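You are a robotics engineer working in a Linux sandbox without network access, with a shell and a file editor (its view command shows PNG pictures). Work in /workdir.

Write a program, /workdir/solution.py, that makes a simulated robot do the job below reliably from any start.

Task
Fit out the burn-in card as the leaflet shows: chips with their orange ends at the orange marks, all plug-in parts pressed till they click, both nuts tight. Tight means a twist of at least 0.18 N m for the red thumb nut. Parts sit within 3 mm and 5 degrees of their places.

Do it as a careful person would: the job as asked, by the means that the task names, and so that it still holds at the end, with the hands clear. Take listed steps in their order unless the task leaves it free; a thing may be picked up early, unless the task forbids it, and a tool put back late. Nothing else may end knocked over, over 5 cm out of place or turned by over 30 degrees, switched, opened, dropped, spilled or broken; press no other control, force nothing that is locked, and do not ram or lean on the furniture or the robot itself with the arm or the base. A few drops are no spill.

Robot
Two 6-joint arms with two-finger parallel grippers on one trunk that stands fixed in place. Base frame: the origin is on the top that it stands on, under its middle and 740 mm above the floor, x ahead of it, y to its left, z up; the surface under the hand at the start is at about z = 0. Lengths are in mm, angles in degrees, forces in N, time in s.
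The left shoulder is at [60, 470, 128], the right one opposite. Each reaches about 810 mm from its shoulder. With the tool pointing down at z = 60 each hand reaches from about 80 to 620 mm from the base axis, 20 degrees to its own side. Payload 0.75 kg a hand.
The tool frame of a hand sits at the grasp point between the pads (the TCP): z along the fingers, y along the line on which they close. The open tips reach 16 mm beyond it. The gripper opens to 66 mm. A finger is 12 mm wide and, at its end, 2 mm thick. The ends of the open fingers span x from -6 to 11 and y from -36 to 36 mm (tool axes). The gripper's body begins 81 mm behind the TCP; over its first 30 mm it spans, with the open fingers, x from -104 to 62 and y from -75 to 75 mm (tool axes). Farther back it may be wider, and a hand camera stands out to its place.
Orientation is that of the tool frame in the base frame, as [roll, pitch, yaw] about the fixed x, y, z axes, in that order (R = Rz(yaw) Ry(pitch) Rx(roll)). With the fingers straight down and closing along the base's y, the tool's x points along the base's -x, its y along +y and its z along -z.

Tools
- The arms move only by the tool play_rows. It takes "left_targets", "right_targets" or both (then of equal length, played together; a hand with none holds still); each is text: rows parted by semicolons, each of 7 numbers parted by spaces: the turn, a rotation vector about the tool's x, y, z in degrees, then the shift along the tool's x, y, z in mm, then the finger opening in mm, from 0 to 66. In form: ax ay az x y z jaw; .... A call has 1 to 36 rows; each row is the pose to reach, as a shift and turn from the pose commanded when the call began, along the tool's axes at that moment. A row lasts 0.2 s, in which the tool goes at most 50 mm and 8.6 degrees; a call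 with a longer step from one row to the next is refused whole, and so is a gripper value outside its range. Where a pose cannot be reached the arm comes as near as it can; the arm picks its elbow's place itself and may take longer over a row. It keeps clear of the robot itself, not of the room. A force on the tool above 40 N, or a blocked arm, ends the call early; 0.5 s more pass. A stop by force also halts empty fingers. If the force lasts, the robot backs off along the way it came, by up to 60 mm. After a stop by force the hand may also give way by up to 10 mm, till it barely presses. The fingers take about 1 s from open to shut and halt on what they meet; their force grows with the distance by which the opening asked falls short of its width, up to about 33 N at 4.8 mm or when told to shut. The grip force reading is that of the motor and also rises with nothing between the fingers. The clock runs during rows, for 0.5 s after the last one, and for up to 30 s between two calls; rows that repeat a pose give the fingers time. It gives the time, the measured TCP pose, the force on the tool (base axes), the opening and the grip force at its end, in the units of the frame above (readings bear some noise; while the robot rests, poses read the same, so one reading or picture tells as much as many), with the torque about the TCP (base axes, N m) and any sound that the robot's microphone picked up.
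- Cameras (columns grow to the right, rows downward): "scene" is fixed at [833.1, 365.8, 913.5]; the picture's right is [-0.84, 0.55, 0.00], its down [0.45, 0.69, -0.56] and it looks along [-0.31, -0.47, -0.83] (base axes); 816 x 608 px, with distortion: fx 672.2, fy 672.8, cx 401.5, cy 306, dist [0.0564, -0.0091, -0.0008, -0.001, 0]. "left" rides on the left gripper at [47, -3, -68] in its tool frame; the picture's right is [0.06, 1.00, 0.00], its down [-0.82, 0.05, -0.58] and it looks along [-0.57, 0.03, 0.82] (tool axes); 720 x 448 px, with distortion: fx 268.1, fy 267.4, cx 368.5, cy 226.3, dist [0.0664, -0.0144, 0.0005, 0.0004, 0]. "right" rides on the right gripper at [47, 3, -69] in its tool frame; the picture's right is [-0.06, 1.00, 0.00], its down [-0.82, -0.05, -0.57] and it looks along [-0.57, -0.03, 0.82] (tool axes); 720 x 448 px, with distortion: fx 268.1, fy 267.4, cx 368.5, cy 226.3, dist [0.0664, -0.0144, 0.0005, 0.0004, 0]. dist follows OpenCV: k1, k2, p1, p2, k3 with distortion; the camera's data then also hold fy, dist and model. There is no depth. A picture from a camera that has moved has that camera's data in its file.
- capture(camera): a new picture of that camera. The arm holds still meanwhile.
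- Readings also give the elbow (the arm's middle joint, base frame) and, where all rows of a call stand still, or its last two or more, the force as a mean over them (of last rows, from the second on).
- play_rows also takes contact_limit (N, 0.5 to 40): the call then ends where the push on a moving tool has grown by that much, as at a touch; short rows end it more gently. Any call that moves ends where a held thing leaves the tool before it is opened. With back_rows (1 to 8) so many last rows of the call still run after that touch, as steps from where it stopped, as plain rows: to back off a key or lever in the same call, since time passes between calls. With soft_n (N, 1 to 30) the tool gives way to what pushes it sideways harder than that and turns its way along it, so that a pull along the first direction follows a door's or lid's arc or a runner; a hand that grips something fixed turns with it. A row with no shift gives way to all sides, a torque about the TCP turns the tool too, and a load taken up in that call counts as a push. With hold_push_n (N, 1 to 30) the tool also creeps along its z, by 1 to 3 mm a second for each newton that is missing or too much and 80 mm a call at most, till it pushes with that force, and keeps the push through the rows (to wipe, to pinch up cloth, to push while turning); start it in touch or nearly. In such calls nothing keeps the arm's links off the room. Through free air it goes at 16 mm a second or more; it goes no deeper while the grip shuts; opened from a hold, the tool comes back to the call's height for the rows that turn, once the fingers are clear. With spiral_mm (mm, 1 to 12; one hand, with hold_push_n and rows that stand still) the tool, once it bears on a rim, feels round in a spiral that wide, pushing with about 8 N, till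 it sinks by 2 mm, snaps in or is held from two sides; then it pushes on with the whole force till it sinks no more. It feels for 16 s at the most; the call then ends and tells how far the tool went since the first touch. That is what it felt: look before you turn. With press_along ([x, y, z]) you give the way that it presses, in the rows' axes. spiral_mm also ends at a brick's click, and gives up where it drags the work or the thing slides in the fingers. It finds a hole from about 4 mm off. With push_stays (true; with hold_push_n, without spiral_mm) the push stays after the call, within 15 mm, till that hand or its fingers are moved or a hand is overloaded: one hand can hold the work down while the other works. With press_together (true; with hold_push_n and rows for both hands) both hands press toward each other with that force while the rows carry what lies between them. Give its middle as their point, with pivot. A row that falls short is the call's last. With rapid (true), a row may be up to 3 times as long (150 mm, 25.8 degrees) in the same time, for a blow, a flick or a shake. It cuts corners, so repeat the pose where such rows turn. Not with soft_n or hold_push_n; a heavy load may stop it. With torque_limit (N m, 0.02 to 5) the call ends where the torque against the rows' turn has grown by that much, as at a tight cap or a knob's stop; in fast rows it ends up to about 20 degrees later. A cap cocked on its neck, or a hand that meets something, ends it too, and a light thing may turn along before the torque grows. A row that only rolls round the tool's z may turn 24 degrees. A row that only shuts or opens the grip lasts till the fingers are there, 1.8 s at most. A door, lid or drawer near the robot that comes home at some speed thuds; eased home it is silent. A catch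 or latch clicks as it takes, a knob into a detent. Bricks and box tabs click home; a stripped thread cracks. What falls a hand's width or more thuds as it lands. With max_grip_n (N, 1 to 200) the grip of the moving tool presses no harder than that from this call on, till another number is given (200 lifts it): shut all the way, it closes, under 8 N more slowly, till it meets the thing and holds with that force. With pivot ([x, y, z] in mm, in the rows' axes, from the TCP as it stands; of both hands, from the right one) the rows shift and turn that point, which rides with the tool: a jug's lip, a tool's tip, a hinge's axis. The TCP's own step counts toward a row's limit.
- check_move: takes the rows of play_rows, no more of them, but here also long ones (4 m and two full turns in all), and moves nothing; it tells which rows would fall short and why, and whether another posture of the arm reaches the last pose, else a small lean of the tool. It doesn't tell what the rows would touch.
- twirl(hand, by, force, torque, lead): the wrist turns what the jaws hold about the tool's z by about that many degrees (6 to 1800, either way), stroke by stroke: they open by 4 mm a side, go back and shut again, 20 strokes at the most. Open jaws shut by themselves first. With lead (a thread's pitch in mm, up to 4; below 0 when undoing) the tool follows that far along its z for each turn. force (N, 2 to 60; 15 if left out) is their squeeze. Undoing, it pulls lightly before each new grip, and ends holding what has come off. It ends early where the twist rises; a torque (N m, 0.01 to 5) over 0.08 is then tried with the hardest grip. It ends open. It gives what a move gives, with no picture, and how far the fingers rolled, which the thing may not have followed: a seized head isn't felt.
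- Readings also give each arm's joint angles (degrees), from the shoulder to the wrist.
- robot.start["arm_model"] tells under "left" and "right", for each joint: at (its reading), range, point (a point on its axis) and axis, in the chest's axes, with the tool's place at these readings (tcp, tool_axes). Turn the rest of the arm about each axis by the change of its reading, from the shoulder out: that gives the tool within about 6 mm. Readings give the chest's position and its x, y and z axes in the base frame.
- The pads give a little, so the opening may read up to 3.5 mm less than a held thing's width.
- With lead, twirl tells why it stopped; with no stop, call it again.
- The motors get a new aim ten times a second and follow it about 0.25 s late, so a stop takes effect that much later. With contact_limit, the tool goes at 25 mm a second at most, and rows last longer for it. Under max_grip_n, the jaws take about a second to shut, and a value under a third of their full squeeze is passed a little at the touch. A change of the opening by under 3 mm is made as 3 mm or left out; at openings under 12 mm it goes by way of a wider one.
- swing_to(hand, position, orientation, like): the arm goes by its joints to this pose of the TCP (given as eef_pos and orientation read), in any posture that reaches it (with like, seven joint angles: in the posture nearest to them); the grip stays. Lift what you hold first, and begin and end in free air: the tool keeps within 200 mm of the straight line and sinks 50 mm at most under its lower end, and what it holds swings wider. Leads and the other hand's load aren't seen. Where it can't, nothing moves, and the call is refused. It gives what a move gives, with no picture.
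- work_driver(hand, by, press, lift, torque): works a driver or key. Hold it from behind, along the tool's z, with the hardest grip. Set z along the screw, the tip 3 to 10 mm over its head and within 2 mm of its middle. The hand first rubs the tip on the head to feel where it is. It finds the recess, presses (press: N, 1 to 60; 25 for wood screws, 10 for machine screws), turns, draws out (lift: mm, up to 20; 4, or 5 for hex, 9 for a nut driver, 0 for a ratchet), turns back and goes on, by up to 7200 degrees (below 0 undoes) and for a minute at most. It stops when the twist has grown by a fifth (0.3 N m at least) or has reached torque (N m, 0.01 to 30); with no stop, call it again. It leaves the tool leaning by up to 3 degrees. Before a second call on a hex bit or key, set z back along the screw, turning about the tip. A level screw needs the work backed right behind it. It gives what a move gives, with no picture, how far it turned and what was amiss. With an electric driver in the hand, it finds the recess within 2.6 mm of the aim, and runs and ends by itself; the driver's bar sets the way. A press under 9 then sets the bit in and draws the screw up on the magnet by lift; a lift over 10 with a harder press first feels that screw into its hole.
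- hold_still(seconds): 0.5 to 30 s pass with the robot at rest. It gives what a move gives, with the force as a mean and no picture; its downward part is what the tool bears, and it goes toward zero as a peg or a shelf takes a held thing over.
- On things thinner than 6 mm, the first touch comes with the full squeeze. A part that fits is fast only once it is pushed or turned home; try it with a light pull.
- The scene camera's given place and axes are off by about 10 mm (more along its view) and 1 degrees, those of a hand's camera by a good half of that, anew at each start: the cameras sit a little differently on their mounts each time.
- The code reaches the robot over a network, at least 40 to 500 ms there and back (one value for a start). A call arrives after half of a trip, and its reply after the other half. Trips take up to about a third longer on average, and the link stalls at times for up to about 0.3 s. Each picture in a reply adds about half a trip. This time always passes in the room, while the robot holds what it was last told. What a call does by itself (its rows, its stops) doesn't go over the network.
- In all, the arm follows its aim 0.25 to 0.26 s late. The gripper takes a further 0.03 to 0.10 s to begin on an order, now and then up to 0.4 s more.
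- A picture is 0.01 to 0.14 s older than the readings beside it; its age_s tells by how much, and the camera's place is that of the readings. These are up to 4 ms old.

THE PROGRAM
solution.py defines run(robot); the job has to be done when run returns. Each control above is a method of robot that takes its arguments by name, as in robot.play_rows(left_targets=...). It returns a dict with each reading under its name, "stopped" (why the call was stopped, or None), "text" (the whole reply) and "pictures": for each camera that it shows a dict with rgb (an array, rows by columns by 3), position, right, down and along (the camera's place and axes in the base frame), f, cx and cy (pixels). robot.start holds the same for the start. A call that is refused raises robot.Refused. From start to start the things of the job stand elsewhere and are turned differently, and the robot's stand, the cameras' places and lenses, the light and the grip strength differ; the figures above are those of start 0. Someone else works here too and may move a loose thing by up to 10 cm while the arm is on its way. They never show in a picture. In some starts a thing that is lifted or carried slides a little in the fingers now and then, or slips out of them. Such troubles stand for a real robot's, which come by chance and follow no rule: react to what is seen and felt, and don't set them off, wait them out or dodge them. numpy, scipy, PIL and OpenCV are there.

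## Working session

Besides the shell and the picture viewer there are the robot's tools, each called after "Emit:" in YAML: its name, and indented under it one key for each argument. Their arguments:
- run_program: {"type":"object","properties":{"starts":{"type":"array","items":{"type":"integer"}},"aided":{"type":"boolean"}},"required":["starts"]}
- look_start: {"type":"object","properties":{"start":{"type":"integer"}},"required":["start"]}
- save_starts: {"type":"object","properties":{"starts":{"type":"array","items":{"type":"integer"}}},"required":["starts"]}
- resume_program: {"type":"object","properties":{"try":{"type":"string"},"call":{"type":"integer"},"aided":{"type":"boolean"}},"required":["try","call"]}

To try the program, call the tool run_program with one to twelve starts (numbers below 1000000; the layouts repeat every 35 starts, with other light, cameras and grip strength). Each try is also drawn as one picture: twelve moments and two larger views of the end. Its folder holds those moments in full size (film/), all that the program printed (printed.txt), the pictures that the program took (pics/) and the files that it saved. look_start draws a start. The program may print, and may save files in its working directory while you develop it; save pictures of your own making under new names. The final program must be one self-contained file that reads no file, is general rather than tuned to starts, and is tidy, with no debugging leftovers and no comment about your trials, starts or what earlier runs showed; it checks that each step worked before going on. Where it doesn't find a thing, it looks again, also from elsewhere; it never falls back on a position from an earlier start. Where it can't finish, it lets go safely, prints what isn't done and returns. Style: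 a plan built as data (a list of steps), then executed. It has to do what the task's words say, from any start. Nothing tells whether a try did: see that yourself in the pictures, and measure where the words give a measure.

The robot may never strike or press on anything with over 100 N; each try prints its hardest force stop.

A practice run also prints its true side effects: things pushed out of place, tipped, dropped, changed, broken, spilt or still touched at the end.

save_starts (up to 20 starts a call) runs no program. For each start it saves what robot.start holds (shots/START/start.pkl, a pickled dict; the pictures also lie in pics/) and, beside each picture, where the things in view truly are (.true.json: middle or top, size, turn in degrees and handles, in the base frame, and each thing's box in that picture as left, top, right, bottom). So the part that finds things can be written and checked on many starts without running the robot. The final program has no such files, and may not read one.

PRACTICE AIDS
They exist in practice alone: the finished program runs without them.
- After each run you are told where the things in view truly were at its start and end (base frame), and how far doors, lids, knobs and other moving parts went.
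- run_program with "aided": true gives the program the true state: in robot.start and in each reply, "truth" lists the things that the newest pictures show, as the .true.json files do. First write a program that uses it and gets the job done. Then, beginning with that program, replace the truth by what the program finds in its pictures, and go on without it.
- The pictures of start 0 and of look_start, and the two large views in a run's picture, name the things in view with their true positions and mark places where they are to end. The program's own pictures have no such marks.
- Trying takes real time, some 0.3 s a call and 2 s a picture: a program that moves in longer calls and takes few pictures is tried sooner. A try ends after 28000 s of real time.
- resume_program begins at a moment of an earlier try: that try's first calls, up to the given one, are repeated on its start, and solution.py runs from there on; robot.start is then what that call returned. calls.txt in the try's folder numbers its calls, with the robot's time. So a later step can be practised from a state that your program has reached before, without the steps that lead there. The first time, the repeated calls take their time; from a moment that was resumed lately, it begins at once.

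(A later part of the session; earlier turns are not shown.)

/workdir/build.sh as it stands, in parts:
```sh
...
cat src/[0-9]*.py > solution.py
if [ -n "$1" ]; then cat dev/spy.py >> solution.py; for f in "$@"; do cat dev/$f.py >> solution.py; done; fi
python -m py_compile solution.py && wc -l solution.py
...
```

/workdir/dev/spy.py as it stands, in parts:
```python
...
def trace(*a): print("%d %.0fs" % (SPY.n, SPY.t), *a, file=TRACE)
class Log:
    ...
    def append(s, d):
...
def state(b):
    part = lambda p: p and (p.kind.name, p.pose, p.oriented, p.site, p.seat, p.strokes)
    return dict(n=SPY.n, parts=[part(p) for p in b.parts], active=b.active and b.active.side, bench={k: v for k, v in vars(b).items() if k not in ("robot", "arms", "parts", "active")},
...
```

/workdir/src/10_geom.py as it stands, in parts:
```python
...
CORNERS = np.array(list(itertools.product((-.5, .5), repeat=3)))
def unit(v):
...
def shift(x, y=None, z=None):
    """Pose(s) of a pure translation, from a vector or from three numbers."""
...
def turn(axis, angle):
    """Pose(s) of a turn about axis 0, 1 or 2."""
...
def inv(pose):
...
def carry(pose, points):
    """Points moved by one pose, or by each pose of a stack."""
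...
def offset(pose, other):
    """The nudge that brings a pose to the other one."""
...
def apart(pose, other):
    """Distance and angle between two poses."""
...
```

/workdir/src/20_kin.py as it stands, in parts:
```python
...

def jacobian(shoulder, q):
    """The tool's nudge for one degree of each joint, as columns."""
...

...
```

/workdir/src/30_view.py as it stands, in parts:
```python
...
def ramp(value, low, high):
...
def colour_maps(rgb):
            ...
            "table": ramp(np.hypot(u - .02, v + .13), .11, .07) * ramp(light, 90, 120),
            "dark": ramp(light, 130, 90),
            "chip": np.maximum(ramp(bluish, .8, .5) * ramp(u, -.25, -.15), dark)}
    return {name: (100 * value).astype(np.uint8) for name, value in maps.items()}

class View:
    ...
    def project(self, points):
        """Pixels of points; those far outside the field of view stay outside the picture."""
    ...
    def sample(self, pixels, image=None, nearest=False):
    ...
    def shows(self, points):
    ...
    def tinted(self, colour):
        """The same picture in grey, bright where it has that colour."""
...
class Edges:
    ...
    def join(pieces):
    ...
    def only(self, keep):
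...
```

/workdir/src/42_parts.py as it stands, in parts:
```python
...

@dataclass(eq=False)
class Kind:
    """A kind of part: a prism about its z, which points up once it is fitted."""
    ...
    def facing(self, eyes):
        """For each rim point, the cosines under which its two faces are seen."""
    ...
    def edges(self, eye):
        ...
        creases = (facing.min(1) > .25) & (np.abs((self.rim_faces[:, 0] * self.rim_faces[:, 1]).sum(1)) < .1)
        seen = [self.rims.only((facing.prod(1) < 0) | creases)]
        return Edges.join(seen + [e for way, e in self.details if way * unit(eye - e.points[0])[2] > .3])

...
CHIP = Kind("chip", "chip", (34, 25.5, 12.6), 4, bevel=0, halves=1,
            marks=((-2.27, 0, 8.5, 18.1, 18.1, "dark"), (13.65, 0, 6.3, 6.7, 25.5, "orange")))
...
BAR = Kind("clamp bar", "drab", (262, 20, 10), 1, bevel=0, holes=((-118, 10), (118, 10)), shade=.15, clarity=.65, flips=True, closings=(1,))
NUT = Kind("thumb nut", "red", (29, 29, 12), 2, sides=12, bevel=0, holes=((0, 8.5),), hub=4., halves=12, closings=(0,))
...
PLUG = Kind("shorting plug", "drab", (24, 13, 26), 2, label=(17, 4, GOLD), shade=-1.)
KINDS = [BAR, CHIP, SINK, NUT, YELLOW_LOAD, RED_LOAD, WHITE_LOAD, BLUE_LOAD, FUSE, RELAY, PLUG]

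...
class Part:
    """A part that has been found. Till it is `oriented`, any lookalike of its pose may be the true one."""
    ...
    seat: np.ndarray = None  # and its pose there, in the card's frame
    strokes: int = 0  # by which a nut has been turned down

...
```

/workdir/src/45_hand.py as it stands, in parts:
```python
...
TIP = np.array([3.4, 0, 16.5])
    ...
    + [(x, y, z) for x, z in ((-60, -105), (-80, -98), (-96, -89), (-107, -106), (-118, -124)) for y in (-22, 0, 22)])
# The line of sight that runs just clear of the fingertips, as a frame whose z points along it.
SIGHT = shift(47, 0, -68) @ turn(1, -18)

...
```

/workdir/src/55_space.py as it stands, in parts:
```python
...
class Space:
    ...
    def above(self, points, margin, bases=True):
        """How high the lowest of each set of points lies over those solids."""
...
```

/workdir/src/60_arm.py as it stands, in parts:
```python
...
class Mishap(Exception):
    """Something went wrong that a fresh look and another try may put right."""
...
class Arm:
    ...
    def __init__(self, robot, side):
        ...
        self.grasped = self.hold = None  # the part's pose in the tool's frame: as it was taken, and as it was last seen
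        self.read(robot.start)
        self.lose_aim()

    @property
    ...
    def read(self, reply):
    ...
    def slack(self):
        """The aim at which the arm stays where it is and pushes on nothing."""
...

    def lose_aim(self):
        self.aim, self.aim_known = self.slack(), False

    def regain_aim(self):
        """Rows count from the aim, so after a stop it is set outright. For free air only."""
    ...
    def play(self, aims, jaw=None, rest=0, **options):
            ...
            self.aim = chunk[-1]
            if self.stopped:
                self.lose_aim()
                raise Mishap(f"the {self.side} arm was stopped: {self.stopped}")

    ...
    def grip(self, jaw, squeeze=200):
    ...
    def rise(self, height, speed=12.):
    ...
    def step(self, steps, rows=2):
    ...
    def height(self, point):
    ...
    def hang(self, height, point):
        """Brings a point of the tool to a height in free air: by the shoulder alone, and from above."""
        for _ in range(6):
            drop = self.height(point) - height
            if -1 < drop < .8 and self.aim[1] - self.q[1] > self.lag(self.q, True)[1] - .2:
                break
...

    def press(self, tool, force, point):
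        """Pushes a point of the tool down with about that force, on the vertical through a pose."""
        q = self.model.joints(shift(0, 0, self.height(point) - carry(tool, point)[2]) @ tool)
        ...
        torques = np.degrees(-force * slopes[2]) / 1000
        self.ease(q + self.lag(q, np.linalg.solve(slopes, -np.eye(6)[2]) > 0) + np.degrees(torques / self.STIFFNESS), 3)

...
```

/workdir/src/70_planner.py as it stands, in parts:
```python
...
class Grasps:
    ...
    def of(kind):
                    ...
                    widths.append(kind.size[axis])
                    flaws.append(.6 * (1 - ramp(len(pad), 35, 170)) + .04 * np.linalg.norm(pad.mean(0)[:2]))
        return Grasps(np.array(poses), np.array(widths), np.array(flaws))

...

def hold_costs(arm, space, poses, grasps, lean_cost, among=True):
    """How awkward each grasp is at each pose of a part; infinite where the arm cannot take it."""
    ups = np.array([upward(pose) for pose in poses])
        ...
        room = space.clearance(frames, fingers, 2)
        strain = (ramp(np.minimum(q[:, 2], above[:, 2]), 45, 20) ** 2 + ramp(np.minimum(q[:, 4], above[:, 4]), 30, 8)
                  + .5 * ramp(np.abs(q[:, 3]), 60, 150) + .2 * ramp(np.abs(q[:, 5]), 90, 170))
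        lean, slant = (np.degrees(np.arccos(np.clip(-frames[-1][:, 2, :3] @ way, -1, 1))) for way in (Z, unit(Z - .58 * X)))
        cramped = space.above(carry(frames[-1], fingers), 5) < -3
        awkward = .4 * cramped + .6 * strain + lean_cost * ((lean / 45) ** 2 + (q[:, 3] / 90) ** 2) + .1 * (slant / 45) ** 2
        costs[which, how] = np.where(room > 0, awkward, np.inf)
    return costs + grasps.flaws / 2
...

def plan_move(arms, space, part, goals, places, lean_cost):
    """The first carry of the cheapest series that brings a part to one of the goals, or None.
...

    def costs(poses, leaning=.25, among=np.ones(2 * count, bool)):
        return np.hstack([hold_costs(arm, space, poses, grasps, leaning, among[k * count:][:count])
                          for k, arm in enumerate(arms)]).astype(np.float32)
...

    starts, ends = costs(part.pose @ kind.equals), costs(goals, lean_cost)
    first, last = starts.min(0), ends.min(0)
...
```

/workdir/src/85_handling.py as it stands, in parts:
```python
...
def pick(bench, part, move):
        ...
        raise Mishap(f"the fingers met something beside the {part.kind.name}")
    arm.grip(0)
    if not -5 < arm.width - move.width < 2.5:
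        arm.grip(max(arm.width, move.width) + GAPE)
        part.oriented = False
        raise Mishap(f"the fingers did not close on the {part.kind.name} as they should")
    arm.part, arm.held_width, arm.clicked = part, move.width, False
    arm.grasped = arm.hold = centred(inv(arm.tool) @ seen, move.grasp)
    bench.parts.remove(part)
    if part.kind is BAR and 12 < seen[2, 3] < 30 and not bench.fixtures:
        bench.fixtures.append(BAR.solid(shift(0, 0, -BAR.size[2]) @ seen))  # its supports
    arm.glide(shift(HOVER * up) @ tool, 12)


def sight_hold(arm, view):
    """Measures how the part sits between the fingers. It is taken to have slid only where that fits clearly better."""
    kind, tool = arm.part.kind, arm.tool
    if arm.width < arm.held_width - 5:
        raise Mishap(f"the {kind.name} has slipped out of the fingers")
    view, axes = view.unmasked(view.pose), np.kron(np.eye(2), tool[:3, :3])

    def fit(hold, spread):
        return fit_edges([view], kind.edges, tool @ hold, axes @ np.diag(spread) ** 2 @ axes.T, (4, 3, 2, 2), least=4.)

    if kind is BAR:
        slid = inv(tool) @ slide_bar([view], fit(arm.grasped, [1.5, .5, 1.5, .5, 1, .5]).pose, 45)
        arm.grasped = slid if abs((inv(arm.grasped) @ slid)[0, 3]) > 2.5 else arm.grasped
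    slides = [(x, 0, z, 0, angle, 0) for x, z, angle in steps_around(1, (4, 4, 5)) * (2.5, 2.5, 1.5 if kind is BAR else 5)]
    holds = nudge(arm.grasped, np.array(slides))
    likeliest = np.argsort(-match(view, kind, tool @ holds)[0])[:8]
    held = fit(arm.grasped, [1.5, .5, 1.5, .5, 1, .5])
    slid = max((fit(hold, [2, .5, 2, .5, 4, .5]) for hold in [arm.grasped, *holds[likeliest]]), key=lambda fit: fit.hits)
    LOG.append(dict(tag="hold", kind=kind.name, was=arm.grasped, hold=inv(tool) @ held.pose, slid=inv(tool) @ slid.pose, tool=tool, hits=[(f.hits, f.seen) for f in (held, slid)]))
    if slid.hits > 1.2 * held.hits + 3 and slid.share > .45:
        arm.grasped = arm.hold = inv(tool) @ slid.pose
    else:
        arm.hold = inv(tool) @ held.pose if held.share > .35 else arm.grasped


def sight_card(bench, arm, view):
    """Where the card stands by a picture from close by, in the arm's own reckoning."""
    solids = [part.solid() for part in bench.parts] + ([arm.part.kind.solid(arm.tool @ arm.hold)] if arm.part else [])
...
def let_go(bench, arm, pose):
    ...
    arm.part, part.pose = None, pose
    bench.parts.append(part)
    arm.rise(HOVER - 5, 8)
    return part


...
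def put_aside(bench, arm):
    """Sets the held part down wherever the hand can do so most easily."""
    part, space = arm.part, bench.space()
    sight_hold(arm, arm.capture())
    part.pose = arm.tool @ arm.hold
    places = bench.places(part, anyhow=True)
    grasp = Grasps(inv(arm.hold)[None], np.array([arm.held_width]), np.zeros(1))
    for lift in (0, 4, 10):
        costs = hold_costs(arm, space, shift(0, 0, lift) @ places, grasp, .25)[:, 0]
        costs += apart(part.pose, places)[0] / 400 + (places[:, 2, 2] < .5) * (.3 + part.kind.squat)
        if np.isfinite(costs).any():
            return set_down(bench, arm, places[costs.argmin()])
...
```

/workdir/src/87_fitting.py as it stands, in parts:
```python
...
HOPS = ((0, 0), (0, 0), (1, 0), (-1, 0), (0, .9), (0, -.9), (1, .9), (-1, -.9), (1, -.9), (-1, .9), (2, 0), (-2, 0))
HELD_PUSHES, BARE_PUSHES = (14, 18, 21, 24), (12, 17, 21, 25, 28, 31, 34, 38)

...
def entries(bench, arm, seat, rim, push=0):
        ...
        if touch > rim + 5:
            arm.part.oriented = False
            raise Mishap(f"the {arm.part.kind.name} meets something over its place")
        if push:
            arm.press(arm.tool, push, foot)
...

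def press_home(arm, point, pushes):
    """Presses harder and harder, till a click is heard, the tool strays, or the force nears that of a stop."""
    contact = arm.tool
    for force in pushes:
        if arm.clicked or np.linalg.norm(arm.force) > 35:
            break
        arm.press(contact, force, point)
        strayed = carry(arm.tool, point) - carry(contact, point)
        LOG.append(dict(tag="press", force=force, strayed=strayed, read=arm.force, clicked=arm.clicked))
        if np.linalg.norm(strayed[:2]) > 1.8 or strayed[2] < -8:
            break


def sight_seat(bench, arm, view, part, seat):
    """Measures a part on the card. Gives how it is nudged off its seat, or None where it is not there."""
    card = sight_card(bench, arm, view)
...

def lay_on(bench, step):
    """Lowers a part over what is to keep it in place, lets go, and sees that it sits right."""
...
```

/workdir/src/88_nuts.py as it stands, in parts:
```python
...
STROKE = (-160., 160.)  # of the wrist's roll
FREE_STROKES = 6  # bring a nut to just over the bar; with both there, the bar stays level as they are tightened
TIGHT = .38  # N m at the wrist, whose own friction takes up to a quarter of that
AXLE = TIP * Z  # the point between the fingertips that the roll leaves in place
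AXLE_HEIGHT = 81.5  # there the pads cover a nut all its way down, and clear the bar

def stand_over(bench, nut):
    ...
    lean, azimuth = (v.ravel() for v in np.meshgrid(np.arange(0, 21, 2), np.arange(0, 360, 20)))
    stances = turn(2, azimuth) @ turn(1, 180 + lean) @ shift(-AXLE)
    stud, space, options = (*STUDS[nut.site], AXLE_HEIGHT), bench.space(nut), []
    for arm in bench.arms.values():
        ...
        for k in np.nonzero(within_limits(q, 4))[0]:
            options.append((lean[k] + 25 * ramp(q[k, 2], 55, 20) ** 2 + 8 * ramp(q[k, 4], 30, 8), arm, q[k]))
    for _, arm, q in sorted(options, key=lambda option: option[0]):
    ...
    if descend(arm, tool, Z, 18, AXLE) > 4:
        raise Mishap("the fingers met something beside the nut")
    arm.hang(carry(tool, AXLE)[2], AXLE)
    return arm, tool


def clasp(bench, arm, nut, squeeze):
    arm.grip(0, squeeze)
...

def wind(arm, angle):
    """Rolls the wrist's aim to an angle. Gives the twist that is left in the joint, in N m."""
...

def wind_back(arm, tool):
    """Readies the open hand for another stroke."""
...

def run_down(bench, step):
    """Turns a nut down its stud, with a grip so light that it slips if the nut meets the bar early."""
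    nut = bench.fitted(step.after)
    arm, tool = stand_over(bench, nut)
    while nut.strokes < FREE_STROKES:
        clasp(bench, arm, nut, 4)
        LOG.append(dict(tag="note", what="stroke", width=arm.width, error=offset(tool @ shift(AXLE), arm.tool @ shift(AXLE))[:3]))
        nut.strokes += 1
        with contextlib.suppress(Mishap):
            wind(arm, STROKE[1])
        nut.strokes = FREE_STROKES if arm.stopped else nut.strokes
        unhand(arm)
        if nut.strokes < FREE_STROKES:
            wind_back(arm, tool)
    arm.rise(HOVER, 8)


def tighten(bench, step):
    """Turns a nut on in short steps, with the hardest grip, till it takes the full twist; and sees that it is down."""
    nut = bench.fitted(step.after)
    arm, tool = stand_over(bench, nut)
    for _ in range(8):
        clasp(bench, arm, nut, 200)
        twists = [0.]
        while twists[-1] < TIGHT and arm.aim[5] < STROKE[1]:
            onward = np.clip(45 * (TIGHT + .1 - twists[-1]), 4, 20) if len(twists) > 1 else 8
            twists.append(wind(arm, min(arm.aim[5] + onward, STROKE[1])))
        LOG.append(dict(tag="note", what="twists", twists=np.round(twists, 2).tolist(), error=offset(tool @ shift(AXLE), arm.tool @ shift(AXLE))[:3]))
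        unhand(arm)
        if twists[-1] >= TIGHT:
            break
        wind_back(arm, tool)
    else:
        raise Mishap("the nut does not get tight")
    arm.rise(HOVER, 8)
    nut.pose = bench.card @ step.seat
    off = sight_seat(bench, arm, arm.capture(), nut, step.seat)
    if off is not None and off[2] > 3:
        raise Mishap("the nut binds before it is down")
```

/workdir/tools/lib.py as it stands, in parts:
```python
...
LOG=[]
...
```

View /workdir/view/a.png

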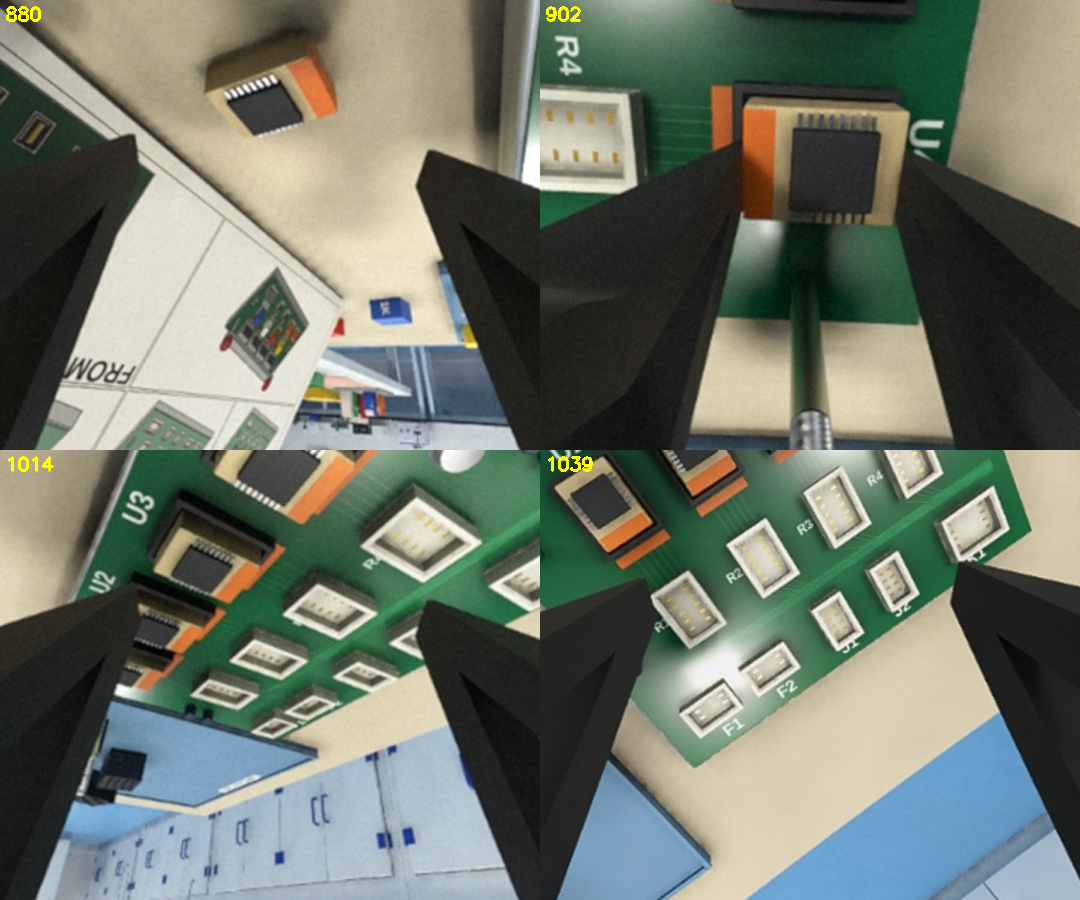

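```bash
cd /workdir/tools; awk '$1>=1032 && $1<=1100' ../runs/022_start9/trace.txt | grep -v TEXT | cut -c1-130 | head -12; python - <<'E'
from lib import *
A=log('022_start9'); room=[d for d in A if d.get('tag')=='room'][0]
V=[d for d in A if d.get('tag')=='view' and 1000<d['n']<1240]
p=carry(room['card'],(-55,75,32)); T=[]
for d in V:
    v=logview(d); dist=np.linalg.norm(v.eye-p)
    if v.shows(p+12*CORNERS).all() and dist<200 and len(T)<6:
        T.append(draw(v,CHIP,[None],60,3,centre=p,text=str(d['n'])))
        tr=[t for t in (d['truth'] or []) if 'chip' in t['name']]
save('a',tile(T,3)); print([(t['name'],t['centre'],t.get('turn'),t.get('size')) for t in tr])
E
```

```text
1032 2141s MISHAP the chip does not click into U4
1032 2141s == recover
1092 2279s == chip at U4
1096 2289s   refit chip n2 m0.80 tilt2 [419.6 -29.7  32.8] moved 1
1096 2289s   label kind=chip sharpness=[ 1.8 -1.6 -1.6  1.8] contrast=[10.  5.  0.  0.]
1096 2289s move chip [419.7 -29.7  29.9] z [-0. -0.  1.] left w34 [ 0. -3.  6.] 60>60 c5.0 final
1098 2298s MISHAP the chip is not where it was
1098 2298s == recover
[('chip carrier', [420.0, -95.0, 34.0], None, [26.0, 34.0, 15.0]), ('chip carrier', [420.0, -195.0, 32.0], None, [26.0, 34.0, 15.0]), ('chip carrier', [420.0, -145.0, 32.0], None, [26.0, 34.0, 15.0]), ('chip carrier', [420.0, -45.0, 34.0], None, [26.0, 34.0, 15.0])]
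```

View /workdir/view/a.png

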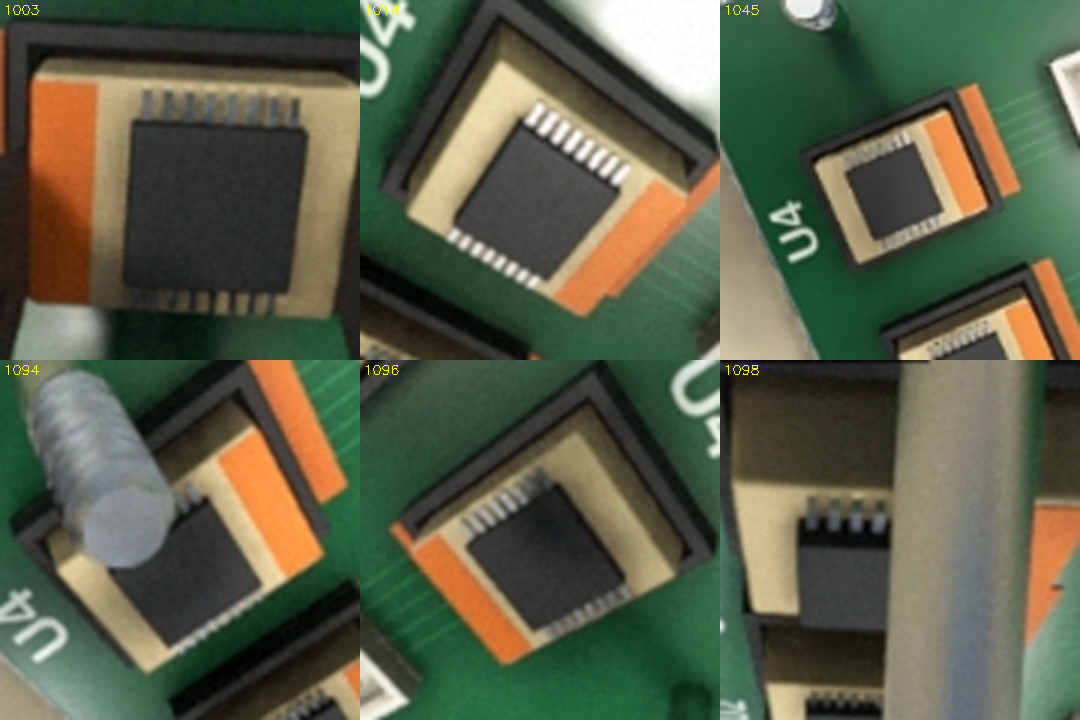

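```bash
cd /workdir/runs; python - <<'E'
import glob,re
for f in sorted(glob.glob('02[012]_start*/trace.txt')):
    out=[];cur=None;last=None
    for l in open(f):
        m=re.search(r'== .* at (\w+)$',l)
        if m: cur=m.group(1)
        m=re.search(r'press force=(\d+) .*read=\[(.*)\] clicked=(\w+)',l)
        if m and m.group(3)=='True': out.append(f"{cur}:{m.group(1)}/{float(m.group(2).split()[2]):.0f}")
        if 'STOP' in l and '40 N' in l: out.append(f"{cur}:STOP")
    print(f[:11],' '.join(out))
E
grep -h "STOP" 022_start9/trace.txt | head -1 | cut -c1-500; cat ../src/50_calibration.py | head -40
```

```text
020_start0/ 
021_start0/ U1:18/20 U2:14/18 U3:18/23 U4:18/21 R1:18/22 R2:21/24 R3:21/25 R4:24/29 F1:24/29 F2:24/32 K1:STOP
021_start1/ 
021_start2/ U1:21/24 U2:14/19 U3:14/19 U4:21/22 R1:STOP R1:18/21
021_start3/ U1:14/19 U2:21/32 U3:14/18 U4:14/22
021_start5/ U1:18/24 U2:18/25 U3:14/21 U4:14/19 S2:STOP R1:14/17 R2:21/23 R3:18/22 F2:18/23 K1:STOP K1:STOP K1:STOP
021_start7/ U1:14/21 U2:18/20 U3:18/24 U4:18/24 R1:14/24 R2:24/30 R3:18/19 R4:21/28 F1:21/23
022_start0/ U1:18/28 U2:14/23 U3:18/26 U4:18/27 R1:21/26 R2:18/20 R3:18/22 F1:24/33 F2:18/21 K1:18/17 J1:18/28 J2:14/16
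022_start10 U1:18/22 U3:17/20
022_start11 U1:18/26 U2:14/16 U3:14/20 U4:18/26 U4:12/19
022_start2/ U1:14/22 U2:14/22 U4:21/24 R1:14/16 R2:18/24 R3:21/27 R4:18/23 F1:21/31
022_start4/ U1:14/16 U4:18/23
022_start6/ U1:18/22 U2:18/28 U4:17/22
022_start8/ U1:14/20 U3:14/22
022_start9/ U1:14/23 U2:18/29 U4:STOP U4:STOP U4:STOP U4:STOP
918 1966s STOP play_rows stopped in row 5 (left hand): the force on the tool passed its limit at 40 N (the readings are from after the stop); the commanded pose is now the measured one


# ---------------------------------------------------------------- calibration


class Calibration:
    """How an arm and its camera truly stand: joint offsets, camera mount and base, six numbers each."""
    SPREAD = np.array([.01, 3, 3, 3, 3, 3, 6, 6, 6, .6, .6, .6, 25, 25, 5, .5, .5, 2])
    SCATTER = np.diag([.3, .3, .3, .06, .06, .06]) ** 2

    def __init__(self, shoulder, mount):
        self.shoulder, self.given_mount = shoulder, mount
        self.values = np.zeros(18)
        self.card_sights, self.finger_sights = [], []

    def base(self, values=None):
        return shift(self.shoulder) @ twist((self.values if values is None else values)[12:])

    def mount(self, values=None):
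        return self.given_mount @ twist((self.values if values is None else values)[6:12])

    def frames(self, q):
        base = self.base()
        return [base @ pose for pose in joint_frames(np.zeros(3), q + self.values[:6])]

    def tool(self, q, values=None):
        values = self.values if values is None else values
        return self.base(values) @ forward(np.zeros(3), q + values[:6])

    def joints(self, tool):
        return inverse(np.zeros(3), inv(self.base()) @ tool) - self.values[:6]

    @staticmethod
    def sight(view, fit, scatter):
        """A fit as seen from the camera, with the weights of its errors."""
        weights = np.linalg.inv(np.linalg.cholesky(np.linalg.inv(fit.information + 1e-4 * np.eye(6)) + scatter))
        return inv(view.pose) @ fit.pose, weights

    def add_card(self, q, view, fit, card):
        self.card_sights.append((q, card, *self.sight(view, fit, self.SCATTER)))
```

```bash
cd /workdir/runs; cat 02*/trace.txt | grep "STOP" | sed 's/^[0-9]* [0-9]*s //; s/row [0-9]*/row N/; s/left hand/H/; s/right hand/H/; s/at [0-9]* N/at N/' | cut -c1-260 | sort | uniq -c; cat ../tools/slides.py ../tools/ed.py; for s in 4 6 8 0 2 11; do grep -h "move clamp" 022_start$s/trace.txt | cut -c1-150 | head -3; done
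```

```text
     10 STOP play_rows stopped in row N (H): the force on the tool passed its limit at N (the readings are from after the stop); the commanded pose is now the measured one
      6 STOP play_rows stopped in row N (H): the held thing left the tool; the commanded pose is now the measured one
from lib import *
for run in sys.argv[1:]:
    A=log(run); prev=None
    for d in A:
        if d.get('tag')=='note' and d.get('what')=='pick': first=True; last='pick'
        if d.get('tag') in('touch','press','line'): last=d['tag']
        if d.get('tag')=='hold' and d['kind']!='clamp bar':
            (h,hs),(s,ss)=d['hits']
            if s>1.2*h+3 and s/max(ss,1)>.45: print(run[1:],d['n'],d['kind'][:9],last,offset(d['was'],d['slid'])[[0,2,4]].round(1),d['hits'])
def sub(f,*pairs):
    p='/workdir/src/'+f if '/' not in f else '/workdir/'+f; s=open(p).read()
    for a,b in pairs:
        assert a in s,(f,a); s=s.replace(a,b)
    open(p,'w').write(s)
def between(f,a,b,new):
    p='/workdir/src/'+f if '/' not in f else '/workdir/'+f; s=open(p).read(); i=s.index(a); j=len(s) if b is None else s.index(b,i+1)
    open(p,'w').write(s[:i]+new+s[j:])
474 753s move clamp bar [362.5 218.2  20.1] z [0.1 0.  1. ] left w20 [0. 0. 0.] 30>30 c1.3 final
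604 927s move clamp bar [290.4 232.9   6.7] z [-0. -0.  1.] left w20 [0. 0. 0.] 31>30 c1.3 final
700 1054s move clamp bar [299.  125.5   5.8] z [-0. -0.  1.] left w20 [0. 0. 0.] 30>30 c1.4 final
480 911s move clamp bar [388.9 218.7  19.1] z [-0. -0.  1.] left w20 [0. 0. 2.] 45>45 c2.2 final
515 978s move clamp bar [259.3 315.6   5.3] z [-0. -0.  1.] left w20 [0. 0. 2.] 45>45 c2.2 final
563 1067s move clamp bar [322.8 265.3   5.4] z [-0. -0.  1.] left w20 [0. 0. 2.] 45>45 c2.5 final
451 721s move clamp bar [337.1 286.   18.8] z [-0.1  0.   1. ] left w20 [ 0. -0. -2.] 15>15 c0.7 final
605 918s move clamp bar [275.7 208.3   6.7] z [ 0. -0.  1.] left w20 [ 0. -0. -2.] 14>15 c0.7 final
819 1187s move clamp bar [274.1 198.6   6.5] z [ 0. -0.  1.] left w20 [-15.  -0.  -2.] 14>15 c1.4 final
383 734s move clamp bar [377.3 148.8  17.3] z [-0. -0.  1.] left w20 [0. 0. 0.] 29>30 c2.9 [ 334. -144.    5.]
414 794s move clamp bar [ 333.9 -149.9    5.8] z [-0.  0.  1.] right w20 [ 0.  0. -3.] 1>0 c0.4 final
915 1853s move clamp bar [361.2 329.9  20.7] z [-0.1  0.   1. ] left w20 [0. 0. 0.] 15>15 c0.8 final
1193 2339s move clamp bar [440.  156.4   8.2] z [-0. -0.  1.] left w20 [-15.   0.   2.] 14>15 c1.9 final
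513 935s move clamp bar [410.1 216.3  19.6] z [-0.  0.  1.] left w20 [ 0. -0.  0.] 45>45 c2.1 final
```

```bash
cd /workdir; cp -r src src_bak022; cd tools; python - <<'E'
from ed import *
sub('60_arm.py',
('''        self.read(robot.start)
        self.lose_aim()
''','''        self.read(robot.start)
        self.aim, self.aim_known = self.slack(), False
'''),
('''    def lose_aim(self):
        self.aim, self.aim_known = self.slack(), False

''',''),
('''            if self.stopped:
                self.lose_aim()
''','''            if self.stopped:
                self.aim, self.aim_known = self.q, False
'''),
('''            self.lose_aim()
            raise Mishap(f"the {self.side} arm did not get''','''            self.aim, self.aim_known = self.slack(), False
            raise Mishap(f"the {self.side} arm did not get'''),
('''        for _ in range(6):
            drop = self.height(point) - height
            if -1 < drop < .8 and''','''        for leeway in (.9, .9, 1.3, 1.7, 2.1, 2.5, 3, 4):
            drop = self.height(point) - height
            if -.3 - .7 * leeway < drop < leeway and'''),
('''    def press(self, tool, force, point):
        """Pushes a point of the tool down with about that force, on the vertical through a pose."""''',
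'''    def press(self, tool, force, point, rows=3):
        """Pushes a point of the tool down with about that force, on the vertical through a pose."""'''),
('np.degrees(torques / self.STIFFNESS), 3)','np.degrees(torques / self.STIFFNESS), rows)'))
sub('20_kin.py',('''def jacobian(''','''def stretch(q):
    """How unsteady the arm is for being stretched: 0 with a square elbow, and 1 when that is 20 degrees from straight."""
    return (1 / np.sin(np.radians(np.clip(q[..., 2] - 11, 5, 90))) - 1) ** 1.5 / 3


def jacobian('''))
sub('70_planner.py',
('''        strain = (ramp(np.minimum(q[:, 2], above[:, 2]), 45, 20) ** 2 + ramp(np.minimum(q[:, 4], above[:, 4]), 30, 8)
                  + .5 * ramp(np.abs(q[:, 3]), 60, 150) + .2 * ramp(np.abs(q[:, 5]), 90, 170))
''','''        strain = (ramp(np.minimum(q[:, 4], above[:, 4]), 30, 8) + ramp(np.minimum(q[:, 2], above[:, 2]), 30, 20)
                  + .5 * ramp(np.abs(q[:, 3]), 60, 150) + .2 * ramp(np.abs(q[:, 5]), 90, 170))
'''),
('''        awkward = .4 * cramped + .6 * strain + lean_cost * ((lean / 45) ** 2 + (q[:, 3] / 90) ** 2) + .1 * (slant / 45) ** 2
''','''        unsteady = (lean / 45) ** 2 + (q[:, 3] / 90) ** 2 + 2.5 * stretch(q)
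        awkward = .4 * cramped + .6 * strain + care * unsteady + .1 * (slant / 45) ** 2
'''),
('''def hold_costs(arm, space, poses, grasps, lean_cost, among=True):
    """How awkward each grasp is at each pose of a part; infinite where the arm cannot take it."""''',
'''def hold_costs(arm, space, poses, grasps, care, among=True):
    """How awkward each grasp is at each pose of a part; infinite where the arm cannot take it.

    `care` tells how much a steady, upright hand matters there.
    """'''),
('places, lean_cost):','places, care):'),('costs(goals, lean_cost)','costs(goals, care)'),
('leaning=.25, among','weight=.25, among'),('grasps, leaning, among[','grasps, weight, among['),
('''                    flaws.append(.6 * (1 - ramp(len(pad), 35, 170)) + .04 * np.linalg.norm(pad.mean(0)[:2]))
''','''                    flaws.append(.6 * (1 - ramp(len(pad), 35, 170)) + .04 * np.linalg.norm(pad.mean(0)[:2]) + obscurity(kind, pose))
'''),
('''@dataclass
class Grasps:''','''def obscurity(kind, grasp):
    """How little the camera can tell of a held part: it should see an end of the bar, and two faces of the others."""
    camera = grasp @ CAMERA
    if kind is BAR:
        return .5 * (unit(carry(inv(camera), BAR_ENDS))[:, 2].max() < .8)
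    return .3 * ramp(np.abs(unit(camera[:3, 3])).max(), .95, .98)


@dataclass
class Grasps:'''))
sub('45_hand.py',('''# The line of sight that runs just clear of the fingertips, as a frame whose z points along it.
''','''# The camera's axis, and the line of sight that runs just clear of the fingertips, as frames whose z points along them.
CAMERA = shift(47, 0, -68) @ turn(1, -35)
'''))
sub('42_parts.py',
('''        seen = [self.rims.only((facing.prod(1) < 0) | creases)]
''','''        end_on = np.abs((unit(eye - self.rims.points) * self.rims.along).sum(1)) > .94
        seen = [self.rims.only(((facing.prod(1) < 0) | creases) & ~end_on)]
'''),
('''KINDS = [BAR''','''BAR_ENDS = np.array([X, -X]) * BAR.size[0] / 2
KINDS = [BAR'''),
('strokes: int = 0  # by which a nut has been turned down','turned: float = 0.  # how far a nut has been run down'))
sub('85_handling.py',
('''    if kind is BAR:
        slid = inv(tool) @ slide_bar([view], fit(arm.grasped, [1.5, .5, 1.5, .5, 1, .5]).pose, 45)
''','''    if kind is BAR and view.shows(carry(tool @ arm.grasped, 1.06 * BAR_ENDS)).any():
        slid = inv(tool) @ slide_bar([view], fit(arm.grasped, [1.5, .5, 1.5, .5, 1, .5]).pose, 8)
'''),
('''    """Sets the held part down wherever the hand can do so most easily."""
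    part, space = arm.part, bench.space()
    sight_hold(arm, arm.capture())
    part.pose = arm.tool @ arm.hold
    places = bench.places(part, anyhow=True)
''','''    """Sets the held part down wherever the hand can do so most easily, or at worst where it came from."""
    part, space, origin = arm.part, bench.space(), arm.part.pose
    sight_hold(arm, arm.capture())
    pose = arm.tool @ arm.hold
    places = np.vstack([origin[None], bench.places(Part(part.kind, pose), anyhow=True)])
'''),
('''        costs += apart(part.pose, places)[0] / 400 + (places[:, 2, 2] < .5) * (.3 + part.kind.squat)
''','''        costs += apart(pose, places)[0] / 400 + (places[:, 2, 2] < .5) * (.3 + part.kind.squat)
        costs[0] += 5
'''))
sub('dev/spy.py',('p.strokes','p.turned'))
E
cat > reslide.py <<'E'
from lib import *
# re-run sight_hold offline on logged holds that were (or would be) accepted as slides
for run in sys.argv[1:]:
    A=log(run); V={d['n']:d for d in A if d.get('tag')=='view'}
    for d in A:
        if d.get('tag')!='hold' or d['n'] not in V: continue
        (h,hs),(s,ss)=d['hits']; old=s>1.2*h+3 and s/max(ss,1)>.45
        if d['kind']=='clamp bar' or not (old or s>h+4): continue
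        class Ar: pass
        a=Ar(); a.part=Part(KN[d['kind']],None); a.tool=d['tool']; a.grasped=d['was']; a.width=a.held_width=20
        del LOG[:]; sight_hold(a,logview(V[d['n']])); e=LOG[-1]; new=a.grasped is not d['was']
        if old or new: print(run[1:],d['n'],d['kind'][:9],old,new,offset(d['was'],e['slid'])[[0,2,4]].round(1),d['hits'],e['hits'])
E
python reslide.py 022_start0 022_start2 021_start0 021_start5 021_start7 021_start2 022_start6 022_start11
```

```text
22_start0 1253 white loa True False [-0.2  0.3 -0.7] [(31, 45), (41, 45)] [(31, 45), (39, 43)]
22_start0 1385 fuse hold True True [ 0.3 -0.9 -1.7] [(26, 38), (35, 38)] [(26, 38), (37, 38)]
22_start0 1478 relay True False [0.1 0.2 0.5] [(24, 28), (41, 46)] [(24, 28), (24, 28)]
22_start2 1642 yellow lo True False [-1.   1.6 -5. ] [(25, 28), (34, 38)] [(25, 28), (25, 28)]
22_start2 1847 white loa True False [1.2 0.1 2. ] [(23, 24), (37, 38)] [(23, 24), (24, 24)]
22_start2 2054 white loa True False [1.  0.5 5.9] [(21, 24), (37, 38)] [(21, 24), (24, 24)]
22_start2 2385 fuse hold True True [ 0.7  3.2 -1.7] [(13, 38), (34, 38)] [(13, 38), (34, 38)]
21_start0 971 red load  True False [ 0.3 -0.7  1.9] [(24, 24), (35, 38)] [(24, 24), (24, 24)]
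21_start0 989 red load  True False [-0.6  0.8  0.1] [(28, 38), (37, 38)] [(22, 24), (22, 24)]
21_start0 1127 blue load True False [-0.3 -0.6 -0.3] [(21, 24), (36, 38)] [(21, 24), (22, 24)]
21_start0 1130 blue load True False [ 0.1 -0.1  0.3] [(21, 24), (36, 38)] [(23, 24), (23, 24)]
21_start0 1339 relay True False [-1.2  1.9  0.3] [(28, 28), (38, 44)] [(28, 28), (28, 28)]
21_start5 1070 yellow lo True False [ 0.3 -0.   2. ] [(24, 24), (38, 38)] [(24, 24), (24, 24)]
21_start5 1197 white loa True False [ 1.1  0.9 11.9] [(23, 28), (33, 38)] [(23, 28), (24, 28)]
21_start5 1535 relay True False [-0.4  2.8  0.7] [(24, 44), (32, 44)] [(30, 34), (29, 34)]
21_start7 1165 white loa True False [-0.7  1.4  1.3] [(27, 28), (36, 38)] [(27, 28), (26, 28)]
21_start7 1285 blue load True False [ 0.6 -0.4  2.7] [(27, 38), (36, 38)] [(21, 24), (26, 29)]
21_start7 1532 relay True False [0.4 1.6 3.6] [(23, 28), (34, 44)] [(22, 28), (25, 28)]
21_start2 89 chip True True [-0.3  2.1  4.4] [(41, 71), (62, 71)] [(39, 71), (62, 71)]
21_start2 390 heat sink True False [ 1.3 -0.7  2.9] [(24, 40), (33, 58)] [(26, 40), (26, 40)]
21_start2 428 heat sink True False [-7.5  6.   1.3] [(30, 58), (42, 58)] [(31, 42), (29, 40)]
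21_start2 1526 yellow lo True True [-1.5  3.6  8.1] [(28, 43), (38, 43)] [(25, 40), (37, 43)]
22_start11 1033 thumb nut True True [-0.9  1.9  5.6] [(16, 40), (27, 52)] [(17, 39), (25, 52)]
```

```bash
cd /workdir/tools; python - <<'E'
from ed import *
sub('87_fitting.py',
('HELD_PUSHES, BARE_PUSHES = (14, 18, 21, 24), (12, 17, 21, 25, 28, 31, 34, 38)',
 'HELD_PUSHES = (14, 18, 21, 24)\nBARE_PUSHES = ((12, 18, 24, 30), (12, 20, 38), (12, 20, 48))  # three tries, as a stop by force may cut one short'),
('''            arm.part.oriented = False
            raise Mishap(f"the {arm.part.kind.name} meets''','''            arm.part.oriented = False
            bench.lost.append(place[:3, 3])
            raise Mishap(f"the {arm.part.kind.name} meets'''))
between('87_fitting.py','def press_home','def sight_seat','''def press_home(arm, point, pushes):
    """Presses harder and harder, till a click is heard, the tool strays, or the force is too much for the arm."""
    contact = arm.tool
    with contextlib.suppress(Mishap):
        for force in pushes:
            if arm.clicked or arm.part and np.linalg.norm(arm.force) > 35:
                break
            arm.press(contact, force, point, 3 if arm.part else 1)
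            strayed = carry(arm.tool, point) - carry(contact, point)
            LOG.append(dict(tag="press", force=force, strayed=strayed, read=arm.force, clicked=arm.clicked))
            if np.linalg.norm(strayed[:2]) > 1.8 or strayed[2] < -8:
                break


''')
between('87_fitting.py','''    arm.grip(0)
    arm.approach(tool, TIP, 6)''','def lay_on','''    arm.grip(0)
    for pushes in BARE_PUSHES:
        arm.approach(tool, TIP, 6)
        arm.trim(tool, TIP, .5)
        left = arm.lower(carry(tool, TIP)[2] - 5, TIP) - 5
        LOG.append(dict(tag="note", what="tamp", left=left, lean=np.degrees(np.arccos(-tool[2, 2]))))
        if standing := -3.5 < left < 4:
            press_home(arm, TIP, pushes)
        arm.relax()
        if arm.clicked or not standing:
            break
    with contextlib.suppress(Mishap):
        arm.rise(HOVER, 8)
    return arm.clicked


def found_in(bench, step):
    """The part that already stands in a step's socket, the right way round; or None."""
    seats = bench.card @ step.seat @ step.kind.equals
    for part in loose_parts(bench, seats[0])[:1]:
        if part.kind is step.kind and apart(part.pose, seats[0])[0] < step.rim + 3 and inspect(bench, part):
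            off = offset(seats, part.pose)
            if ((np.linalg.norm(off[:, :2], axis=1) < 2.5) & (np.linalg.norm(off[:, 3:], axis=1) < 6)).any():
                return part
    return None


def insert(bench, step):
    """Sets a part into its socket and presses it till it clicks, with bare fingertips if the grip does not manage."""
    arm, seat = fetch(bench, step.kind, step.seat)
    for place in entries(bench, arm, seat, step.rim, 10):
        press_home(arm, foot_of(arm), HELD_PUSHES)
        left = proud(arm, place)
        LOG.append(dict(tag="note", what="pressed", left=left, clicked=arm.clicked))
        if arm.clicked or left < .72 * step.rim:
            part = let_go(bench, arm, shift(0, 0, 0 if arm.clicked else left) @ bench.card @ seat)
            if arm.clicked or tamp(bench, part):
                return part
            part.oriented = False
            break
    raise Mishap(f"the {step.kind.name} does not click into {step.name}")


def plug_in(bench, step):
    part = found_in(bench, step)
    if part is None or not tamp(bench, part):
        part = insert(bench, step)
    part.pose, part.site = bench.card @ step.seat, step.name


''')
sub('85_handling.py',('''    bench.parts.append(part)
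    arm.rise(HOVER - 5, 8)
''','''    bench.parts.append(part)
    with contextlib.suppress(Mishap):  # the next travel begins by lifting, too
        arm.rise(HOVER - 5, 8)
'''))
sub('88_nuts.py',
('FREE_STROKES = 6  # bring a nut','FREE_TURN = 1900.  # brings a nut'),
('AXLE_HEIGHT = 81.5  # there the pads cover a nut all its way down, and clear the bar','AXLE_HEIGHT = 79.  # there upright pads cover a nut all its way down, and clear the bar'),
('''    stances = turn(2, azimuth) @ turn(1, 180 + lean) @ shift(-AXLE)
''','''    stances = shift(.3 * lean[:, None] * Z) @ turn(2, azimuth) @ turn(1, 180 + lean) @ shift(-AXLE)
'''),
('lean[k] + 25 * ramp(q[k, 2], 55, 20) ** 2 + 8','lean[k] + 20 * stretch(q[k]) + 8'),
('''        raise Mishap("the fingers met something beside the nut")
    arm.hang(carry(tool, AXLE)[2], AXLE)
''','''        raise Mishap("the fingers met something beside the nut")
'''))
between('88_nuts.py','def clasp','def wind(','''def astray(arm, tool):
    """Whether the fingertips are too far from where a stance has them."""
    error = carry(arm.tool, AXLE) - carry(tool, AXLE)
    LOG.append(dict(tag="note", what="axle", error=error))
    return np.linalg.norm(error[:2]) > 2 or not -3.5 < error[2] < 2.5


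def clasp(bench, arm, tool, nut, squeeze):
    """Winds the open hand back for a stroke, and shuts it on the nut."""
    wind(arm, STROKE[0])
    for tries in range(6):
        if not astray(arm, tool):
            break
        arm.hang(carry(tool, AXLE)[2], AXLE)
        if tries or astray(arm, tool):
            arm.trim(tool, AXLE, .6, 0.)
    else:
        raise Mishap("the hand does not keep its place at the nut")
    arm.grip(0, squeeze)
    if abs(arm.width - NUT.size[0]) > 5:
        if arm.width < NUT.size[0] / 2 and not nut.turned:
            bench.forget(nut)
        unhand(arm)
        raise Mishap("the fingers did not close on the nut as they should")


''')
between('88_nuts.py','def wind_back',None,'''def run_down(bench, step):
    """Turns a nut down its stud, with a grip so light that it slips if the nut meets the bar early."""
    nut = bench.fitted(step.after)
    while nut.turned < FREE_TURN:
        arm, tool = stand_over(bench, nut)
        while nut.turned < FREE_TURN and arm.aim_known:
            clasp(bench, arm, tool, nut, 4)
            with contextlib.suppress(Mishap):
                wind(arm, min(STROKE[1], STROKE[0] + FREE_TURN - nut.turned + 20))
            nut.turned += max(arm.q[5] - STROKE[0], 120)
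            LOG.append(dict(tag="note", what="stroke", width=arm.width, turned=nut.turned))
            unhand(arm)
        arm.rise(HOVER, 8)


def tighten(bench, step):
    """Turns a nut on in short steps, with the hardest grip, till it takes the full twist; and sees that it is down."""
    nut = bench.fitted(step.after)
    arm, tool = stand_over(bench, nut)
    for _ in range(10):
        clasp(bench, arm, tool, nut, 200)
        twists = [0.]
        while twists[-1] < TIGHT and arm.aim[5] < STROKE[1]:
            onward = np.clip(45 * (TIGHT + .1 - twists[-1]), 4, 20) if len(twists) > 1 else 8
            twists.append(wind(arm, min(arm.aim[5] + onward, STROKE[1])))
        clear_of_bar = arm.height(AXLE) > carry(tool, AXLE)[2] - 5
        LOG.append(dict(tag="note", what="twists", twists=np.round(twists, 2).tolist(), error=carry(arm.tool, AXLE) - carry(tool, AXLE)))
        unhand(arm)
        if twists[-1] >= TIGHT and clear_of_bar:
            break
    else:
        raise Mishap("the nut does not get tight")
    arm.rise(HOVER, 8)
    nut.pose = bench.card @ step.seat
    off = sight_seat(bench, arm, arm.capture(), nut, step.seat)
    if off is not None and off[2] > 3:
        raise Mishap("the nut binds before it is down")
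''')
E
cat > tan.py <<'E'
from lib import *
def uv(v):
    logs=np.log(v.smooth+8); u,w=logs[...,0]-logs[...,1],logs[...,2]-logs[...,1]
    t=(np.abs(u-.02)<.08)&(np.abs(w+.13)<.08)&(v.smooth[...,1]>130)
    if t.sum()>5000: u,w=u-np.median(u[t])+.02,w-np.median(w[t])-.13
    return np.dstack([u,w,v.smooth.max(2)]).astype(np.float32)
for run in sys.argv[1:]:
    A=log(run); V={d['n']:d for d in A if d.get('tag')=='view'}; R={'top':[],'side':[],'orange':[]}
    for d in A:
        if d.get('tag')=='refit' and d['kind']=='chip' and d['score']>.65 and d['n'] in V:
            v=logview(V[d['n']]); P=d['pose']; U=uv(v); e=carry(inv(P),v.eye)
            if abs(P[2,2])<.9: continue
            if V[d['n']]['n']<0: continue
            def s(p): return v.sample(v.project(carry(P,[p,p])),U)[0]
            a,b=s((-14.3,0,6.3)),s((14.3,0,6.3))
            if a[0]>b[0]: a,b=b,a
            R['top'].append(a); R['orange'].append(b)
            if abs(unit(e)[1])>.3: R['side'].append(s((0,np.sign(e[1])*12.7,0)))
    print(run,*[f"{k} {np.median(r,0)} sd{np.std(r,0)[:2]}" for k,r in R.items() if r])
E
python tan.py 022_start0 022_start2 022_start4 022_start6 022_start8 022_start9 022_start10
```

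```text
022_start0 top [  0.07  -0.25 184.59] sd[0.   0.01] side [-0.07 -0.1  57.98] sd[0. 0.] orange [  0.48  -0.58 225.33] sd[0.03 0.07]
022_start2 top [  0.06  -0.24 217.22] sd[0.01 0.02] side [ 0.03 -0.21 99.96] sd[0.03 0.05] orange [  0.47  -0.54 252.07] sd[0.08 0.12]
022_start4 top [  0.06  -0.24 210.28] sd[0.01 0.02] side [ 0.01 -0.17 89.09] sd[0.01 0.02] orange [  0.58  -0.64 212.49] sd[0.1  0.16]
022_start6 top [  0.06  -0.23 195.01] sd[0.01 0.02] side [  0.    -0.18 101.98] sd[0.03 0.  ] orange [  0.54  -0.7  244.16] sd[0.07 0.15]
022_start8 top [  0.06  -0.23 175.78] sd[0.01 0.01] side [ 0.01 -0.17 70.62] sd[0.03 0.05] orange [  0.55  -0.69 213.5 ] sd[0.01 0.12]
022_start9 top [  0.07  -0.26 179.8 ] sd[0.01 0.02] side [  0.02  -0.2  107.01] sd[0.01 0.03] orange [  0.58  -0.78 227.23] sd[0.04 0.1 ]
022_start10 top [  0.06  -0.24 175.56] sd[0.   0.01] side [-0.05 -0.13 66.06] sd[0.06 0.07] orange [  0.51  -0.7  233.02] sd[0.04 0.11]
```

```bash
cd /workdir/tools; python - <<'E'
from ed import *
sub('30_view.py',('''            "dark": ramp(light, 130, 90),
''','''            "dark": ramp(light, 130, 90),
            "tan": ramp(v, -.17, -.21) * ramp(u, -.04, .01) * ramp(np.abs(hue + 62), 30, 22),
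'''))
E
cat > tanv.py <<'E'
from lib import *
T=[]
for a in sys.argv[1:]:
    run,n=a.split(':'); A=log(run); V={d['n']:d for d in A if d.get('tag') in('view','scene')}; k=min(V,key=lambda k:abs(k-int(n))); v=logview(V[k])
    im=cv2.resize(v.rgb,(540,336)); m=cv2.resize(v.tinted('tan').smooth*2.5,(540,336)).astype(np.uint8); cv2.putText(im,f'{run} {k}',(5,20),0,.6,(255,255,0),2); T+=[im,m]
save('a',tile(T,2))
E
grep -n "FORCED\|MISHAP\|found" ../runs/022_start2/trace.txt ../runs/022_start10/trace.txt | cut -c13-150 | awk 'NR<=7 || /start10/' | head -22; python tanv.py 022_start2:180 022_start10:235 022_start10:760 022_start9:440
```

```text
start2/trace.txt:7:61 138s   note what=found kind=heat sink at=[ 470.1 -213.4   22.3] score=99.8 kept=True
start2/trace.txt:8:61 138s   note what=found kind=chip at=[ 554.2 -408.7   13.3] score=100.0 kept=True
start2/trace.txt:9:61 138s   note what=found kind=heat sink at=[ 483.7 -294.4   21.6] score=90.9 kept=True
start2/trace.txt:10:61 138s   note what=found kind=chip at=[ 554.8 -280.6   13.8] score=98.7 kept=True
start2/trace.txt:11:61 138s   note what=found kind=chip at=[ 554.4 -344.7   13.6] score=97.4 kept=True
start2/trace.txt:12:61 138s   note what=found kind=chip at=[ 396.5 -222.3   14.7] score=96.8 kept=True
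start2/trace.txt:13:61 138s   note what=found kind=heat sink at=[ 440.6 -395.7   20.6] score=87.8 kept=True
start10/trace.txt:7:60 145s   note what=found kind=chip at=[ 551.9 -223.    13.9] score=99.6 kept=True
start10/trace.txt:8:60 145s   note what=found kind=yellow load module at=[ 302.6 -359.6   17.8] score=94.1 kept=True
start10/trace.txt:9:60 145s   note what=found kind=clamp bar at=[327.  294.6  21.1] score=84.4 kept=True
start10/trace.txt:10:60 145s   note what=found kind=thumb nut at=[483.2 208.8  17.9] score=92.8 kept=True
start10/trace.txt:11:60 145s   note what=found kind=heat sink at=[ 431.2 -299.2   22.4] score=83.8 kept=True
start10/trace.txt:12:60 145s   note what=found kind=chip at=[ 494.8 -304.4   14.1] score=92.2 kept=True
start10/trace.txt:13:60 145s   note what=found kind=heat sink at=[ 415.7 -230.4   22.4] score=81.7 kept=True
start10/trace.txt:14:60 145s   note what=found kind=chip at=[ 483.2 -223.    14.3] score=89.3 kept=True
start10/trace.txt:15:60 145s   note what=found kind=blue load module at=[ 237.8 -326.4    9.8] score=87.2 kept=True
start10/trace.txt:16:60 145s   note what=found kind=heat sink at=[ 406.4 -478.4   21.2] score=80.2 kept=True
start10/trace.txt:17:60 145s   note what=found kind=chip at=[ 369.4 -355.9   14.1] score=88.5 kept=True
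start10/trace.txt:18:60 145s   note what=found kind=thumb nut at=[404.  317.5  17. ] score=85.6 kept=True
start10/trace.txt:19:60 145s   note what=found kind=red load module at=[ 301.6 -306.8   18.1] score=82.7 kept=True
start10/trace.txt:20:60 145s   note what=found kind=shorting plug at=[524.3 389.3  20.4] score=82.9 kept=True
start10/trace.txt:21:60 145s   note what=found kind=heat sink at=[ 527.1 -382.6   21.8] score=72.3 kept=True
```

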